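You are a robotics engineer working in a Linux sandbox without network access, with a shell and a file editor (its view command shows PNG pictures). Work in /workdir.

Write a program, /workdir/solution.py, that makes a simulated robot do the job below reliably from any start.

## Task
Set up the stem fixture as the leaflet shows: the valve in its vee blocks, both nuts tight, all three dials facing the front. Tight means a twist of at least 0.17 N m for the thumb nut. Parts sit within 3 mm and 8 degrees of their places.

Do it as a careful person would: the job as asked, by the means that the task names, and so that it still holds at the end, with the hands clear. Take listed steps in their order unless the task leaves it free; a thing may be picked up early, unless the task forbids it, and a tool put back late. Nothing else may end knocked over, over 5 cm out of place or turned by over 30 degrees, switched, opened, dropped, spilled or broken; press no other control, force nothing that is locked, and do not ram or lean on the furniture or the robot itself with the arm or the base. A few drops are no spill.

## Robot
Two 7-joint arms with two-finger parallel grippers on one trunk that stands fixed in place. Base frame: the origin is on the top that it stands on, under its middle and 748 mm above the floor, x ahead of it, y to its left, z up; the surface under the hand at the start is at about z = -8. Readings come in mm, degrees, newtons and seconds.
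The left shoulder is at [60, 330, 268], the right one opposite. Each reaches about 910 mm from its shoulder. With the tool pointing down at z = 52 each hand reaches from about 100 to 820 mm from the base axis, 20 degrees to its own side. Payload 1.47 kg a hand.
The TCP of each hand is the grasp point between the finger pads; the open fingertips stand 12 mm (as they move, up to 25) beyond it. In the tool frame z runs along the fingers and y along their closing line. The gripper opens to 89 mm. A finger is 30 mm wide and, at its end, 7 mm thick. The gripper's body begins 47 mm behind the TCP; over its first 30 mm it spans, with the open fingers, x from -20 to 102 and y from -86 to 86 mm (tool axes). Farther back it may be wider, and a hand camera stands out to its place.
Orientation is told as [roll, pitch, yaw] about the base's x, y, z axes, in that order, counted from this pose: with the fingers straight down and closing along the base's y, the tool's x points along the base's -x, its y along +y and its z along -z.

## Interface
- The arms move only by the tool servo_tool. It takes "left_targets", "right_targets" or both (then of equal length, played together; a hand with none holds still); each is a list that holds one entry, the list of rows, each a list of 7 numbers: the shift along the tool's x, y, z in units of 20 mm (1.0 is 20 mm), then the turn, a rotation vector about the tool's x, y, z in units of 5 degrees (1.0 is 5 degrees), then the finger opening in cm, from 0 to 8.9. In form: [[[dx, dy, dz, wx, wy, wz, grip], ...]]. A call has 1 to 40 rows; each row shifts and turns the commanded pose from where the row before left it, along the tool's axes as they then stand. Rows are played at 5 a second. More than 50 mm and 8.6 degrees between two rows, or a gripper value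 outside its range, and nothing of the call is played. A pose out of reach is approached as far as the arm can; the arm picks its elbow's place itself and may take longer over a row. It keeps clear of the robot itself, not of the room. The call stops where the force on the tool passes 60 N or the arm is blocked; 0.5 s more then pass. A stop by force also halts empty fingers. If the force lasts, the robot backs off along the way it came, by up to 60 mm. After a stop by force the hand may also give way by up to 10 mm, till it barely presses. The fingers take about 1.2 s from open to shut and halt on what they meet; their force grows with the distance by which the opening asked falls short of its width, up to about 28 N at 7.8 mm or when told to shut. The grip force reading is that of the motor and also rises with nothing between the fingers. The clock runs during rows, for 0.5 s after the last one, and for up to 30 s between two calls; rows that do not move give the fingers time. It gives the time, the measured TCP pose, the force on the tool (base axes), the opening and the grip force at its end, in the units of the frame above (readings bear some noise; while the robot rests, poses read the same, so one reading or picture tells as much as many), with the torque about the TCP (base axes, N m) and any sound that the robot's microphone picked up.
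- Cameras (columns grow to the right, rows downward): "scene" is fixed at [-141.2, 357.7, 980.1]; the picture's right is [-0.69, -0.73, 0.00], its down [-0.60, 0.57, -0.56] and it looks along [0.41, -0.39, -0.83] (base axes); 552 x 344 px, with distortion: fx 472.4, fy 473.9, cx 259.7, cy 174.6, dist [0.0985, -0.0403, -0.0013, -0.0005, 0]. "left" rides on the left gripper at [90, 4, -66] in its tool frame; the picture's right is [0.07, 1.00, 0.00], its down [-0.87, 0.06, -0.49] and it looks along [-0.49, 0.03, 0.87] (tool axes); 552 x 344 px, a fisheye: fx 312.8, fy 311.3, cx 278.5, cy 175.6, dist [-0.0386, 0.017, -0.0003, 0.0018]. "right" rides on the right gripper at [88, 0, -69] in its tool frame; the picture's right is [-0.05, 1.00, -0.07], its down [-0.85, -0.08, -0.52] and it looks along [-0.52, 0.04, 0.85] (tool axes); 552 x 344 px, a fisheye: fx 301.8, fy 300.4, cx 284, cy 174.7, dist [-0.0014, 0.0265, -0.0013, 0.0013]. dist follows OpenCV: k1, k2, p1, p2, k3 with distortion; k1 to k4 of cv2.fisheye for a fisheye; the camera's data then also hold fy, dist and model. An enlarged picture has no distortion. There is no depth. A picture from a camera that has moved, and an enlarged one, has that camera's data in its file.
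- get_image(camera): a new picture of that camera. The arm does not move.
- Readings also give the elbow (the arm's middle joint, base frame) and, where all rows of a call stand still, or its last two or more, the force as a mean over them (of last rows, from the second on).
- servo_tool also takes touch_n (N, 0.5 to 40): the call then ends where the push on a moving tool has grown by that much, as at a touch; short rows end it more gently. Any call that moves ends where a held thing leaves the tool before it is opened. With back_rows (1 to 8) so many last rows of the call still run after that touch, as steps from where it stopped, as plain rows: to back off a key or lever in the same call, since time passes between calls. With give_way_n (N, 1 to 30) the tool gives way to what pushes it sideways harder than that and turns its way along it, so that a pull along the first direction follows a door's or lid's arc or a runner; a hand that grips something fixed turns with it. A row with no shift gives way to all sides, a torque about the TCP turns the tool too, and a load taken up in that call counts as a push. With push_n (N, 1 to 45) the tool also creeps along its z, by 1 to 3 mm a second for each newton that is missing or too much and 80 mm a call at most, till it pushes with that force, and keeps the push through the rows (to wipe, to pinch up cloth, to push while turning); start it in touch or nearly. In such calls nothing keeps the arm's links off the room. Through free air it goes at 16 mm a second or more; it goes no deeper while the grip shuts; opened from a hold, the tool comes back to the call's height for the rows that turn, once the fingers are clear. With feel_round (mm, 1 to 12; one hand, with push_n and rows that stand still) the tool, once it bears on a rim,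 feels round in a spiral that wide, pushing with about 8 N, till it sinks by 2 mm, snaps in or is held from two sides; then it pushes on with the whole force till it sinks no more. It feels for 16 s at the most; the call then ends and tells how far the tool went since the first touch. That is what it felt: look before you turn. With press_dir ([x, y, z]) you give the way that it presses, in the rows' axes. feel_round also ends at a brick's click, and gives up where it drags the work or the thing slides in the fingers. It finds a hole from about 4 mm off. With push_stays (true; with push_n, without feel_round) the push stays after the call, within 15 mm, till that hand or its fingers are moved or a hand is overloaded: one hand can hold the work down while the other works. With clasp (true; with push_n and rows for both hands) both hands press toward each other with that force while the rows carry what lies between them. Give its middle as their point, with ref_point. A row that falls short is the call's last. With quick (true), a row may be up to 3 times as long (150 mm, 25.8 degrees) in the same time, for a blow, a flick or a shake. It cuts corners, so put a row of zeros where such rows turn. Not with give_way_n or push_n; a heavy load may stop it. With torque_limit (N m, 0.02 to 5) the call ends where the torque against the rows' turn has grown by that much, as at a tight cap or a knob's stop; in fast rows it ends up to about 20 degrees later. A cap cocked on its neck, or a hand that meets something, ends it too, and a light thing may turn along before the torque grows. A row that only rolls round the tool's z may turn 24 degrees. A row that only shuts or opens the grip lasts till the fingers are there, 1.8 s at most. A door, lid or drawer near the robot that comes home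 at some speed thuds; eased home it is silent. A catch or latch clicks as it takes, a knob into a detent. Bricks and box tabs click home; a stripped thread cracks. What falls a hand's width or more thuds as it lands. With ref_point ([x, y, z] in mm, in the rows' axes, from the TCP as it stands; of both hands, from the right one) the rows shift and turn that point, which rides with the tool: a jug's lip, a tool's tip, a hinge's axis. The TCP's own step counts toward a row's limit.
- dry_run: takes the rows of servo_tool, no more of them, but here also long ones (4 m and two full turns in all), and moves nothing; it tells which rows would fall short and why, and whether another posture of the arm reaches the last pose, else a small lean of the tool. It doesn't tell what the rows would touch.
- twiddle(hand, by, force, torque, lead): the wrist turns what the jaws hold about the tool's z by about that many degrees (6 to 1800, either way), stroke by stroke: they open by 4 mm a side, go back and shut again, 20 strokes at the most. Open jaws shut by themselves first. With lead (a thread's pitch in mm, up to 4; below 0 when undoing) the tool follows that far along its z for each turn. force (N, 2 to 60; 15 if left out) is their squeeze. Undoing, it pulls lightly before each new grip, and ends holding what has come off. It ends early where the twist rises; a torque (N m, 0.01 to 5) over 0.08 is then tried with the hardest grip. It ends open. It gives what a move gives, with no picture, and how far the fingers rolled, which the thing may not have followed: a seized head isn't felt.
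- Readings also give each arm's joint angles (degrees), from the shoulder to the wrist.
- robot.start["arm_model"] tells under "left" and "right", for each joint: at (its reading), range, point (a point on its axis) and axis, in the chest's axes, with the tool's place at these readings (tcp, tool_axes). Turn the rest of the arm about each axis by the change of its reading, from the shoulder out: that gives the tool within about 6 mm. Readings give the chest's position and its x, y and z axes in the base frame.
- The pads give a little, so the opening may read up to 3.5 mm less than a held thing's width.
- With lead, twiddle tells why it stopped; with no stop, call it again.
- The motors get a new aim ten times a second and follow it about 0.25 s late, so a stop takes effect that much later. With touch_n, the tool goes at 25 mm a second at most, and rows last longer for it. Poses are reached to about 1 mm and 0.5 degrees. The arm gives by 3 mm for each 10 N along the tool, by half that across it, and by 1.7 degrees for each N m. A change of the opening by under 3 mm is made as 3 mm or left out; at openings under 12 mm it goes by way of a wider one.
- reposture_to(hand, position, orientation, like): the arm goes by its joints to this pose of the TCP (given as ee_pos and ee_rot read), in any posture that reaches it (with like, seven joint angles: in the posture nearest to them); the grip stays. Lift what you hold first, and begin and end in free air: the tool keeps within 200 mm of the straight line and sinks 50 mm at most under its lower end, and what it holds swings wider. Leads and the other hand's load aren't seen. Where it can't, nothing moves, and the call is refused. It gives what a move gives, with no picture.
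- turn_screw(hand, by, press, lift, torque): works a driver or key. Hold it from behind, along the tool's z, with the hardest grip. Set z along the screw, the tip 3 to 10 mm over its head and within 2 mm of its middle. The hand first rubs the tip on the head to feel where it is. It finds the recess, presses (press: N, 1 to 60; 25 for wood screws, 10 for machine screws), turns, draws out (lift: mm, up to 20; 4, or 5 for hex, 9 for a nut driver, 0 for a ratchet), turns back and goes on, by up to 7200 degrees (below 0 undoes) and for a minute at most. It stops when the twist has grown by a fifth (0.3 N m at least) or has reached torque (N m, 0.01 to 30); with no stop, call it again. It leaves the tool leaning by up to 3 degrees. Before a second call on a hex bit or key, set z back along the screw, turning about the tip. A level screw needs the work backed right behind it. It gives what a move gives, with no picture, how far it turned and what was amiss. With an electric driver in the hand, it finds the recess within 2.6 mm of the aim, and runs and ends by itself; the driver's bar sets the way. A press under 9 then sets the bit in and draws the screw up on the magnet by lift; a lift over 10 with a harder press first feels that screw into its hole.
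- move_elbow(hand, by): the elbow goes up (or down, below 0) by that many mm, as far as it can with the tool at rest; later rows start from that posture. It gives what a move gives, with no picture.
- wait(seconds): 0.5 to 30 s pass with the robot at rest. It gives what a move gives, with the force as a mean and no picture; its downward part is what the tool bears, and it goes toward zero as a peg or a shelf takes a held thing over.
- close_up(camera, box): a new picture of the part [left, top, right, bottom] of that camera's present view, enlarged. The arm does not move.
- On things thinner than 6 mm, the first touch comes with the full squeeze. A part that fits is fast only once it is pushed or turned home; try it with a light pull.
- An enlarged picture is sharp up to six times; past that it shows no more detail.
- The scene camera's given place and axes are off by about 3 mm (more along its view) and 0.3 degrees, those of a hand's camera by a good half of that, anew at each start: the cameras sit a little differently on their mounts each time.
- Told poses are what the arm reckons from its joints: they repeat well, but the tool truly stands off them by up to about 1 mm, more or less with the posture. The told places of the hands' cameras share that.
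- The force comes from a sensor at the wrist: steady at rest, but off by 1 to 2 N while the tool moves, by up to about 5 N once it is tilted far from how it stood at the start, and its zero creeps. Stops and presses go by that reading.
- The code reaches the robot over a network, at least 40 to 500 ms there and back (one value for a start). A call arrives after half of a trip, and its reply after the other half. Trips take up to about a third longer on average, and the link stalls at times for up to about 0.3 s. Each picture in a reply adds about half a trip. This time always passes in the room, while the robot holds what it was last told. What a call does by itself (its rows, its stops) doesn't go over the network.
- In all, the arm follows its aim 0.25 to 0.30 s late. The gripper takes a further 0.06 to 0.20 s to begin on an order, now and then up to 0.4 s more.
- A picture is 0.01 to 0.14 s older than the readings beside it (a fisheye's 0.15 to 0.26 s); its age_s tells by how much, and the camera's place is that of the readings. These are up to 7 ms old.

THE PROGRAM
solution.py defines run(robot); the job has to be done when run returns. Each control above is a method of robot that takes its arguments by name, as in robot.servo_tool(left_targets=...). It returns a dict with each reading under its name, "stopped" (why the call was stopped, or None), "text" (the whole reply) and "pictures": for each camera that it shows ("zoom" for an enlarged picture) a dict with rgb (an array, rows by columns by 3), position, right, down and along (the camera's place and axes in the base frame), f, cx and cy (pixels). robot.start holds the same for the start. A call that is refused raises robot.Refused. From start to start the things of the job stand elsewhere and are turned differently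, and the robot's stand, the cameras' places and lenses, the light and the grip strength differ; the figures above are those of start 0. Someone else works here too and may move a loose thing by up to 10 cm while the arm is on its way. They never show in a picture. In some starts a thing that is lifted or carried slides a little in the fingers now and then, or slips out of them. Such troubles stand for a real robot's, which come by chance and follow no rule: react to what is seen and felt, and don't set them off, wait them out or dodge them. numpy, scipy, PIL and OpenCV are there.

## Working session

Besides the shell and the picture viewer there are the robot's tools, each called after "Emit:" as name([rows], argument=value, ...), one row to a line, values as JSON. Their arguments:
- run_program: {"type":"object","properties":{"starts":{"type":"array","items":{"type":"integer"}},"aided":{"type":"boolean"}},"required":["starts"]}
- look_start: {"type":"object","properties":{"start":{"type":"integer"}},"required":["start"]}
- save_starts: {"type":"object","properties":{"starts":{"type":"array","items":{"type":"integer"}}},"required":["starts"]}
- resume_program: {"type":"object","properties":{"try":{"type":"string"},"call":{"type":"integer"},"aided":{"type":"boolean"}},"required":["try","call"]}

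Start 0 reads:
t: 0.0
left_ee_pos: [402.0, 229.0, 278.8]
left_ee_rot: [-0.1, 0.1, 0.1]
left_wrist_force: [0.0, 0.0, 0.0]
left_moment: [0.0, 0.0, 0.0]
left_grip_width: 88.8
left_gripper_force: 0.1
left_joint angles: [47.3, -26.5, -25.8, 131.2, -11.6, 73.3, -152.7]
left_elbow: [17.0, 410.9, 551.0]
right_ee_pos: [376.7, -106.5, 348.6]
right_ee_rot: [0.0, -0.1, 0.1]
right_wrist_force: [0.0, 0.0, 0.0]
right_moment: [0.0, 0.0, 0.0]
right_grip_width: 88.8
right_gripper_force: 0.0
right_joint angles: [54.1, -18.3, -15.7, 115.0, -4.9, 82.7, -140.2]
right_elbow: [46.0, -374.0, 561.9]
chest position: [0.1, -0.1, 268.0]
chest axes: [[1.0, 0.0004, 0.0], [-0.0004, 1.0, 0.0], [0.0, 0.0, 1.0]]
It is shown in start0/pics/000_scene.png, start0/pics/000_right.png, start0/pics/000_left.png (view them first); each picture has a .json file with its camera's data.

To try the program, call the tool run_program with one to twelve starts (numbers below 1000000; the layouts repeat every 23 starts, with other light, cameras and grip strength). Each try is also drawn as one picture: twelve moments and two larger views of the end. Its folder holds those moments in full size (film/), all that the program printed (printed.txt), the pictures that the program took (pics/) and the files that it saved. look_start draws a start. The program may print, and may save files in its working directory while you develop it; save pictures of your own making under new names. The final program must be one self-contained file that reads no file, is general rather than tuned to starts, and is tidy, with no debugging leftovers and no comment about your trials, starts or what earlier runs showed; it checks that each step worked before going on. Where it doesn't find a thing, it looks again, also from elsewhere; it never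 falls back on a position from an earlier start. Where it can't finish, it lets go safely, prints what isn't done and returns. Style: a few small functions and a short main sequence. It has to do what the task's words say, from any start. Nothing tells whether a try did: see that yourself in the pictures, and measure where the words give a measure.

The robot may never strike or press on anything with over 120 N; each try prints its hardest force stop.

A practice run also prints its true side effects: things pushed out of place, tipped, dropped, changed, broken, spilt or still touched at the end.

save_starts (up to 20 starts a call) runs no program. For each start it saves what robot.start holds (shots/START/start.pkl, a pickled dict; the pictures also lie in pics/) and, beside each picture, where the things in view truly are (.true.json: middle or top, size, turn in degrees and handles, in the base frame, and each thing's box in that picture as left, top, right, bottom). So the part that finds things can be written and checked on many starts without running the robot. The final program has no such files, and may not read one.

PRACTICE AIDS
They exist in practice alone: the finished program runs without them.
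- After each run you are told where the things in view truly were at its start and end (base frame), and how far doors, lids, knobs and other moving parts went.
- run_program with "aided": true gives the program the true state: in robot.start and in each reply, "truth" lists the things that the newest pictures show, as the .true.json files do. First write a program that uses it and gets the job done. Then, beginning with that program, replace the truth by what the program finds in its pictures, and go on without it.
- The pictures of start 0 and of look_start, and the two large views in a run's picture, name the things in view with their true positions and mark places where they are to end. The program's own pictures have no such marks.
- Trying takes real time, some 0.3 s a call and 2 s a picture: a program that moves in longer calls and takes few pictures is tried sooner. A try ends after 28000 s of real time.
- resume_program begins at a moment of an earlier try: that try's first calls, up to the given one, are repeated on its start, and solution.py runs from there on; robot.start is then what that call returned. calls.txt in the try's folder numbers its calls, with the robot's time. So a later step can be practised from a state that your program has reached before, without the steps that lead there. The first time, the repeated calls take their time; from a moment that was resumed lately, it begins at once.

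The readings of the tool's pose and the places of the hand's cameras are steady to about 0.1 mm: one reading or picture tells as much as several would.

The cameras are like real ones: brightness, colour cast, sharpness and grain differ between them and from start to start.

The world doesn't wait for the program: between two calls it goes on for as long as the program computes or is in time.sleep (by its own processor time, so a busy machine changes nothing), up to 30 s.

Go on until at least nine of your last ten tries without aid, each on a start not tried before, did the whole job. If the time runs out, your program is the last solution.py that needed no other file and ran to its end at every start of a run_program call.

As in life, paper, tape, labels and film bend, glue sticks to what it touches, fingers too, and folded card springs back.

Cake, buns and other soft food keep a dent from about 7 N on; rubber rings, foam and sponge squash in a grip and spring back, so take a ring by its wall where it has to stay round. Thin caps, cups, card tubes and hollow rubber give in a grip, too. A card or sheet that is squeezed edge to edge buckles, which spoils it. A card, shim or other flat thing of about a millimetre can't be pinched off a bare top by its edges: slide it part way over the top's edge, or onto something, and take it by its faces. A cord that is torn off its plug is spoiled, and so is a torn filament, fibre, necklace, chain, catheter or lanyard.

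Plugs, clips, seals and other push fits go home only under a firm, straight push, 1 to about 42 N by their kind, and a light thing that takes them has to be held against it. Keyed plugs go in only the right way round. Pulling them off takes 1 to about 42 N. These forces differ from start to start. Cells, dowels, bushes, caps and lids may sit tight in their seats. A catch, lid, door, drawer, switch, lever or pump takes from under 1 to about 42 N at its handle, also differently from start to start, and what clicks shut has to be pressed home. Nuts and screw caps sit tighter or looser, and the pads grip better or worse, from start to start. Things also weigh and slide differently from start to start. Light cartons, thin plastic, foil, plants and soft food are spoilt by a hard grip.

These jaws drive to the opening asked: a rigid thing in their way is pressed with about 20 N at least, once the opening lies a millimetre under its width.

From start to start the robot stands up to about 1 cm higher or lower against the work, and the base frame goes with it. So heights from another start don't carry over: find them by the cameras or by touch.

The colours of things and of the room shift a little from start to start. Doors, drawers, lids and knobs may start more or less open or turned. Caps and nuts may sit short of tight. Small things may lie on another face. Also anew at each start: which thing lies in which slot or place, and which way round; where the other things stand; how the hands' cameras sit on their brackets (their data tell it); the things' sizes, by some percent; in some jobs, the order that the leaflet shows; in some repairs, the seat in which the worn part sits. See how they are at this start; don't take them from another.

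```bash
cd /workdir; ls -laR . | head -50; cat start0/pics/*.json; nproc; free -g
```

```text
.:
total 16
drwxr-xr-x  4 agent agent 4096 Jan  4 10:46 .
drwxr-xr-x 22 root  root  4096 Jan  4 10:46 ..
drwxr-xr-x  2 agent agent 4096 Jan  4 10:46 pics
drwxr-xr-x  3 agent agent 4096 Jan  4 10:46 start0

./pics:
total 8
drwxr-xr-x 2 agent agent 4096 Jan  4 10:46 .
drwxr-xr-x 4 agent agent 4096 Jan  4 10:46 ..

./start0:
total 12
drwxr-xr-x 3 agent agent 4096 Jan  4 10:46 .
drwxr-xr-x 4 agent agent 4096 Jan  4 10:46 ..
drwxr-xr-x 2 agent agent 4096 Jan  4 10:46 pics

./start0/pics:
total 892
drwxr-xr-x 2 agent agent   4096 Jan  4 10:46 .
drwxr-xr-x 3 agent agent   4096 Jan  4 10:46 ..
-rw-r--r-- 1 agent agent    271 Jan  1  1970 000_left.json
-rw-r--r-- 1 agent agent 279374 Jan  1  1970 000_left.png
-rw-r--r-- 1 agent agent    272 Jan  1  1970 000_right.json
-rw-r--r-- 1 agent agent 303113 Jan  1  1970 000_right.png
-rw-r--r-- 1 agent agent    277 Jan  1  1970 000_scene.json
-rw-r--r-- 1 agent agent 300269 Jan  1  1970 000_scene.png
{"position": [312.5, 232.9, 344.3], "right": [-0.0736, 0.9973, -0.0043], "down": [0.8697, 0.0664, 0.4891], "along": [0.488, 0.0322, -0.8722], "f": 312.8, "cx": 278.5, "cy": 175.6, "fy": 311.3, "dist": [-0.0386, 0.017, -0.0003, 0.0018], "model": "fisheye", "age_s": 0.207}{"position": [287.2, -105.5, 417.3], "right": [0.0475, 0.9961, 0.0752], "down": [0.8516, -0.0797, 0.5181], "along": [0.5221, 0.0394, -0.852], "f": 301.8, "cx": 284.0, "cy": 174.7, "fy": 300.4, "dist": [-0.0014, 0.0265, -0.0013, 0.0013], "model": "fisheye", "age_s": 0.187}{"position": [-141.2, 357.7, 980.1], "right": [-0.6858, -0.7278, 0.0], "down": [-0.6011, 0.5664, -0.5638], "along": [0.4103, -0.3866, -0.8259], "f": 472.4, "cx": 259.7, "cy": 174.6, "fy": 473.9, "dist": [0.0985, -0.0403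, -0.0013, -0.0005, 0], "model": "radial", "age_s": 0.026}2
               total        used        free      shared  buff/cache   available
Mem:               3           0           3           0           0           3
Swap:              0           0           0
```

View /workdir/start0/pics/000_scene.png

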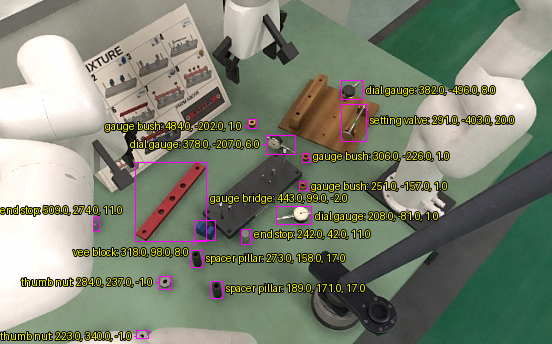

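View /workdir/start0/pics/000_right.png

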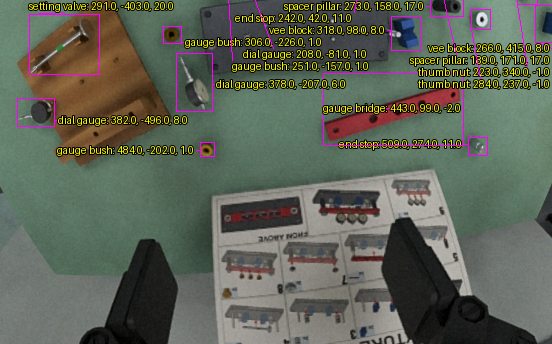

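View /workdir/start0/pics/000_left.png

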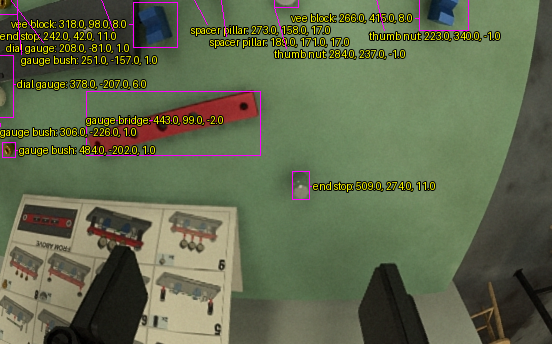

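Emit:
save_starts(starts=[0,1,2,3,4,5,6,7,8,9,10,11,12,13,14,15,16,17,18,19])

```text
shots/0: start.pkl, pics/000_scene.true.json, pics/000_right.true.json, pics/000_left.true.json
shots/1: start.pkl, pics/000_scene.true.json, pics/000_right.true.json, pics/000_left.true.json
shots/2: start.pkl, pics/000_scene.true.json, pics/000_right.true.json, pics/000_left.true.json
shots/3: start.pkl, pics/000_scene.true.json, pics/000_right.true.json, pics/000_left.true.json
shots/4: start.pkl, pics/000_scene.true.json, pics/000_right.true.json, pics/000_left.true.json
shots/5: start.pkl, pics/000_scene.true.json, pics/000_right.true.json, pics/000_left.true.json
shots/6: start.pkl, pics/000_scene.true.json, pics/000_right.true.json, pics/000_left.true.json
shots/7: start.pkl, pics/000_scene.true.json, pics/000_right.true.json, pics/000_left.true.json
shots/8: start.pkl, pics/000_scene.true.json, pics/000_right.true.json, pics/000_left.true.json
start 9: the simulator could not run this start; take another
shots/10: start.pkl, pics/000_scene.true.json, pics/000_right.true.json, pics/000_left.true.json
shots/11: start.pkl, pics/000_scene.true.json, pics/000_right.true.json, pics/000_left.true.json
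shots/12: start.pkl, pics/000_scene.true.json, pics/000_right.true.json, pics/000_left.true.json
shots/13: start.pkl, pics/000_scene.true.json, pics/000_right.true.json, pics/000_left.true.json
shots/14: start.pkl, pics/000_scene.true.json, pics/000_right.true.json, pics/000_left.true.json
shots/15: start.pkl, pics/000_scene.true.json, pics/000_right.true.json, pics/000_left.true.json
shots/16: start.pkl, pics/000_scene.true.json, pics/000_right.true.json, pics/000_left.true.json
shots/17: start.pkl, pics/000_scene.true.json, pics/000_right.true.json, pics/000_left.true.json
shots/18: start.pkl, pics/000_scene.true.json, pics/000_right.true.json, pics/000_left.true.json
shots/19: start.pkl, pics/000_scene.true.json, pics/000_right.true.json, pics/000_left.true.json
```

```bash
cd /workdir; ls -R shots/0; cat shots/0/pics/*scene.true.json; python3 -c "
import pickle
d=pickle.load(open('shots/0/start.pkl','rb'))
for k,v in d.items():
    if k!='pictures': print(k,':',v)
for k,v in d['pictures'].items(): print(k,{a:(b if a!='rgb' else b.shape) for a,b in v.items()})
"; python3 -V; pip list 2>/dev/null
```

```text
shots/0:
pics
start.pkl

shots/0/pics:
000_left.json
000_left.png
000_left.true.json
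000_right.json
000_right.png
000_right.true.json
000_scene.json
000_scene.png
000_scene.true.json
{"time_s": 0.0, "things": [{"name": "vee block", "centre": [266.0, 415.0, 8.0], "size": [19.0, 39.0, 32.0], "yaw": -97.0, "tilt": 0, "foot_top_z": [-8.0, 24.0]}, {"name": "end stop", "centre": [509.0, 274.0, 11.0], "size": [19.0, 19.0, 37.0], "yaw": -79.0, "tilt": 0, "foot_top_z": [-8.0, 30.0], "box": [93, 217, 99, 231]}, {"name": "spacer pillar", "centre": [273.0, 158.0, 17.0], "size": [19.0, 18.0, 50.0], "yaw": -9.0, "tilt": 0, "foot_top_z": [-8.0, 42.0], "box": [191, 250, 202, 267]}, {"name": "vee block", "centre": [318.0, 98.0, 8.0], "size": [19.0, 39.0, 32.0], "yaw": -71.0, "tilt": 0, "foot_top_z": [-8.0, 24.0], "box": [195, 220, 215, 240]}, {"name": "end stop", "centre": [242.0, 42.0, 11.0], "size": [19.0, 19.0, 37.0], "yaw": 67.0, "tilt": 0, "foot_top_z": [-8.0, 30.0], "box": [241, 229, 250, 244]}, {"name": "spacer pillar", "centre": [189.0, 171.0, 17.0], "size": [19.0, 18.0, 50.0], "yaw": 163.0, "tilt": 0, "foot_top_z": [-8.0, 42.0], "box": [211, 281, 222, 298]}, {"name": "gauge bridge", "centre": [443.0, 99.0, -2.0], "size": [237.0, 30.0, 11.0], "yaw": -74.0, "tilt": 0, "foot_top_z": [-8.0, 3.0], "box": [135, 162, 206, 241]}, {"name": "setting valve", "centre": [291.0, -403.0, 20.0], "size": [32.0, 32.0, 126.0], "yaw": -91.0, "tilt": 90, "foot_top_z": [4.0, 36.0], "box": [341, 104, 366, 141]}, {"name": "gauge bush", "centre": [484.0, -202.0, 1.0], "size": [21.0, 20.0, 19.0], "yaw": -180.0, "tilt": 0, "foot_top_z": [-8.0, 11.0], "box": [248, 119, 256, 128]}, {"name": "dial gauge", "centre": [378.0, -207.0, 6.0], "size": [38.0, 18.0, 85.0], "yaw": -146.0, "tilt": 75, "foot_top_z": [-24.0, 35.0], "box": [266, 135, 295, 154]}, {"name": "gauge bush", "centre": [306.0, -226.0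, 1.0], "size": [21.0, 20.0, 19.0], "yaw": -104.0, "tilt": 0, "foot_top_z": [-8.0, 11.0], "box": [302, 153, 309, 162]}, {"name": "dial gauge", "centre": [208.0, -81.0, 1.0], "size": [38.0, 18.0, 85.0], "yaw": 148.0, "tilt": 90, "foot_top_z": [-8.0, 10.0], "box": [276, 206, 311, 224]}, {"name": "gauge bush", "centre": [251.0, -157.0, 1.0], "size": [21.0, 20.0, 19.0], "yaw": -40.0, "tilt": 0, "foot_top_z": [-8.0, 11.0], "box": [299, 181, 307, 190]}, {"name": "dial gauge", "centre": [382.0, -496.0, 8.0], "size": [38.0, 18.0, 85.0], "yaw": -177.0, "tilt": 90, "foot_top_z": [0.0, 17.0], "box": [341, 80, 362, 99]}, {"name": "thumb nut", "centre": [223.0, 340.0, -1.0], "size": [24.0, 23.0, 14.0], "yaw": -143.0, "tilt": 0, "foot_top_z": [-8.0, 6.0], "box": [136, 330, 148, 338]}, {"name": "thumb nut", "centre": [284.0, 237.0, -1.0], "size": [24.0, 23.0, 14.0], "yaw": 113.0, "tilt": 0, "foot_top_z": [-8.0, 6.0], "box": [159, 276, 171, 289]}]}stopped : None
text : t: 0.0
left_ee_pos: [402.0, 229.0, 278.8]
left_ee_rot: [-0.1, 0.1, 0.1]
left_wrist_force: [0.0, 0.0, 0.0]
left_moment: [0.0, 0.0, 0.0]
left_grip_width: 88.8
left_gripper_force: 0.1
left_joint angles: [47.3, -26.5, -25.8, 131.2, -11.6, 73.3, -152.7]
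left_elbow: [17.0, 410.9, 551.0]
right_ee_pos: [376.7, -106.5, 348.6]
right_ee_rot: [0.0, -0.1, 0.1]
right_wrist_force: [0.0, 0.0, 0.0]
right_moment: [0.0, 0.0, 0.0]
right_grip_width: 88.8
right_gripper_force: 0.0
right_joint angles: [54.1, -18.3, -15.7, 115.0, -4.9, 82.7, -140.2]
right_elbow: [46.0, -374.0, 561.9]
chest position: [0.1, -0.1, 268.0]
chest axes: [[1.0, 0.0004, 0.0], [-0.0004, 1.0, 0.0], [0.0, 0.0, 1.0]]
t : 0.0
left_ee_pos : [402.0, 229.0, 278.8]
left_ee_rot : [-0.1, 0.1, 0.1]
left_wrist_force : [0.0, 0.0, 0.0]
left_moment : [0.0, 0.0, 0.0]
left_grip_width : 88.8
left_gripper_force : 0.1
left_joint angles : [47.3, -26.5, -25.8, 131.2, -11.6, 73.3, -152.7]
left_elbow : [17.0, 410.9, 551.0]
right_ee_pos : [376.7, -106.5, 348.6]
right_ee_rot : [0.0, -0.1, 0.1]
right_wrist_force : [0.0, 0.0, 0.0]
right_moment : [0.0, 0.0, 0.0]
right_grip_width : 88.8
right_gripper_force : 0.0
right_joint angles : [54.1, -18.3, -15.7, 115.0, -4.9, 82.7, -140.2]
right_elbow : [46.0, -374.0, 561.9]
chest position : [0.1, -0.1, 268.0]
chest axes : [[1.0, 0.0004, 0.0], [-0.0004, 1.0, 0.0], [0.0, 0.0, 1.0]]
arm_model : {'left': {'at': [47.29, -26.54, -25.79, 131.23, -11.6, 73.33, -152.65], 'range': [[-175.0, 175.0], [-116.0, 118.0], [-175.0, 175.0], [-3.0, 181.0], [-175.0, 175.0], [-95.0, 178.0], [-175.0, 175.0]], 'point': [[60.0, 330.0, 0.0], [60.0, 330.0, 0.0], [-28.8, 426.2, 262.2], [16.7, 410.6, 283.3], [334.7, 264.1, 257.7], [334.7, 264.1, 257.7], [402.2, 229.1, 160.6]], 'axis': [[0.0, 0.0, -1.0], [0.7348, 0.6783, 0.0], [0.3031, -0.3283, -0.8946], [0.3975, 0.8968, -0.1944], [-0.8511, 0.4395, 0.287], [0.4584, 0.8888, -0.0018], [0.001, 0.0015, 1.0]], 'slides': [False, False, False, False, False, False, False], 'tcp': [402.0, 228.9, 10.8], 'tool_axes': [[-1.0, -0.0011, 0.001], [-0.0011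, 1.0, -0.0015], [-0.001, -0.0015, -1.0]]}, 'right': {'at': [54.12, -18.34, -15.66, 114.97, -4.95, 82.72, -140.2], 'range': [[-175.0, 175.0], [-116.0, 118.0], [-175.0, 175.0], [-3.0, 181.0], [-175.0, 175.0], [-95.0, 178.0], [-175.0, 175.0]], 'point': [[60.0, -330.0, 0.0], [60.0, -330.0, 0.0], [6.0, -404.7, 278.2], [45.6, -374.1, 294.1], [318.2, -155.3, 327.5], [318.2, -155.3, 327.5], [376.6, -106.6, 230.5]], 'axis': [[0.0, 0.0, 1.0], [-0.8102, 0.5861, 0.0], [-0.1844, -0.2549, 0.9492], [-0.63, 0.772, 0.0849], [0.7617, 0.6355, -0.1261], [-0.6407, 0.7678, -0.0006], [0.0009, 0.0, -1.0]], 'slides': [False, False, False, False, False, False, False], 'tcp': [376.8, -106.6, 80.7], 'tool_axes': [[-1.0, -0.0007, -0.0009], [-0.0007, 1.0, 0.0], [0.0009, 0.0, -1.0]]}}
scene {'position': array([-141.2,  357.7,  980.1]), 'right': array([-0.6858, -0.7278,  0.    ]), 'down': array([-0.6011,  0.5664, -0.5638]), 'along': array([ 0.4103, -0.3866, -0.8259]), 'f': 472.4, 'cx': 259.7, 'cy': 174.6, 'fy': 473.9, 'dist': array([ 0.0985, -0.0403, -0.0013, -0.0005,  0.    ]), 'model': 'radial', 'age_s': 0.026, 'rgb': (344, 552, 3)}
right {'position': array([ 287.2, -105.5,  417.3]), 'right': array([0.0475, 0.9961, 0.0752]), 'down': array([ 0.8516, -0.0797,  0.5181]), 'along': array([ 0.5221,  0.0394, -0.852 ]), 'f': 301.8, 'cx': 284.0, 'cy': 174.7, 'fy': 300.4, 'dist': array([-0.0014,  0.0265, -0.0013,  0.0013]), 'model': 'fisheye', 'age_s': 0.187, 'rgb': (344, 552, 3)}
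left {'position': array([312.5, 232.9, 344.3]), 'right': array([-0.0736,  0.9973, -0.0043]), 'down': array([0.8697, 0.0664, 0.4891]), 'along': array([ 0.488 ,  0.0322, -0.8722]), 'f': 312.8, 'cx': 278.5, 'cy': 175.6, 'fy': 311.3, 'dist': array([-0.0386,  0.017 , -0.0003,  0.0018]), 'model': 'fisheye', 'age_s': 0.207, 'rgb': (344, 552, 3)}
Python 3.13.15
```

Emit:
save_starts(starts=[20,21,22,23,24,25,26,27,28,29,30,31,32,33,34,35,36,37,38,39])

```text
shots/20: start.pkl, pics/000_scene.true.json, pics/000_right.true.json, pics/000_left.true.json
shots/21: start.pkl, pics/000_scene.true.json, pics/000_right.true.json, pics/000_left.true.json
shots/22: start.pkl, pics/000_scene.true.json, pics/000_right.true.json, pics/000_left.true.json
shots/23: start.pkl, pics/000_scene.true.json, pics/000_right.true.json, pics/000_left.true.json
shots/24: start.pkl, pics/000_scene.true.json, pics/000_right.true.json, pics/000_left.true.json
shots/25: start.pkl, pics/000_scene.true.json, pics/000_right.true.json, pics/000_left.true.json
shots/26: start.pkl, pics/000_scene.true.json, pics/000_right.true.json, pics/000_left.true.json
shots/27: start.pkl, pics/000_scene.true.json, pics/000_right.true.json, pics/000_left.true.json
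shots/28: start.pkl, pics/000_scene.true.json, pics/000_right.true.json, pics/000_left.true.json
shots/29: start.pkl, pics/000_scene.true.json, pics/000_right.true.json, pics/000_left.true.json
shots/30: start.pkl, pics/000_scene.true.json, pics/000_right.true.json, pics/000_left.true.json
shots/31: start.pkl, pics/000_scene.true.json, pics/000_right.true.json, pics/000_left.true.json
shots/32: start.pkl, pics/000_scene.true.json, pics/000_right.true.json, pics/000_left.true.json
shots/33: start.pkl, pics/000_scene.true.json, pics/000_right.true.json, pics/000_left.true.json
shots/34: start.pkl, pics/000_scene.true.json, pics/000_right.true.json, pics/000_left.true.json
shots/35: start.pkl, pics/000_scene.true.json, pics/000_right.true.json, pics/000_left.true.json
shots/36: start.pkl, pics/000_scene.true.json, pics/000_right.true.json, pics/000_left.true.json
shots/37: start.pkl, pics/000_scene.true.json, pics/000_right.true.json, pics/000_left.true.json
shots/38: start.pkl, pics/000_scene.true.json, pics/000_right.true.json, pics/000_left.true.json
shots/39: start.pkl, pics/000_scene.true.json, pics/000_right.true.json, pics/000_left.true.json
```

```bash
cd /workdir; python3 -c "
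import cv2,numpy,scipy,PIL; print(cv2.__version__,numpy.__version__,scipy.__version__,PIL.__version__)
import pkgutil; print([m.name for m in pkgutil.iter_modules() if 'site-packages' in str(m.module_finder)])
"; which gcc g++ cc; 
python3 -c "
from PIL import Image
import os
ids=[i for i in range(24) if os.path.exists(f'shots/{i}')]
for p in range(0,len(ids),6):
    im=Image.new('RGB',(552*3,344*2))
    for k,i in enumerate(ids[p:p+6]):
        im.paste(Image.open(f'shots/{i}/pics/000_scene.png'),((k%3)*552,(k//3)*344))
    im.save(f'pics/m{p//6}.png')
"
```

```text
4.12.0 2.3.5 1.16.1 12.3.0
['OpenGL', 'PIL', 'absl', 'etils', 'fsspec', 'glfw', 'importlib_resources', 'mujoco', 'numpy', 'scipy', 'typing_extensions', 'zipp']which: no gcc in (/usr/local/sbin:/usr/local/bin:/usr/sbin:/usr/bin:/sbin:/bin)
which: no g++ in (/usr/local/sbin:/usr/local/bin:/usr/sbin:/usr/bin:/sbin:/bin)
which: no cc in (/usr/local/sbin:/usr/local/bin:/usr/sbin:/usr/bin:/sbin:/bin)
```

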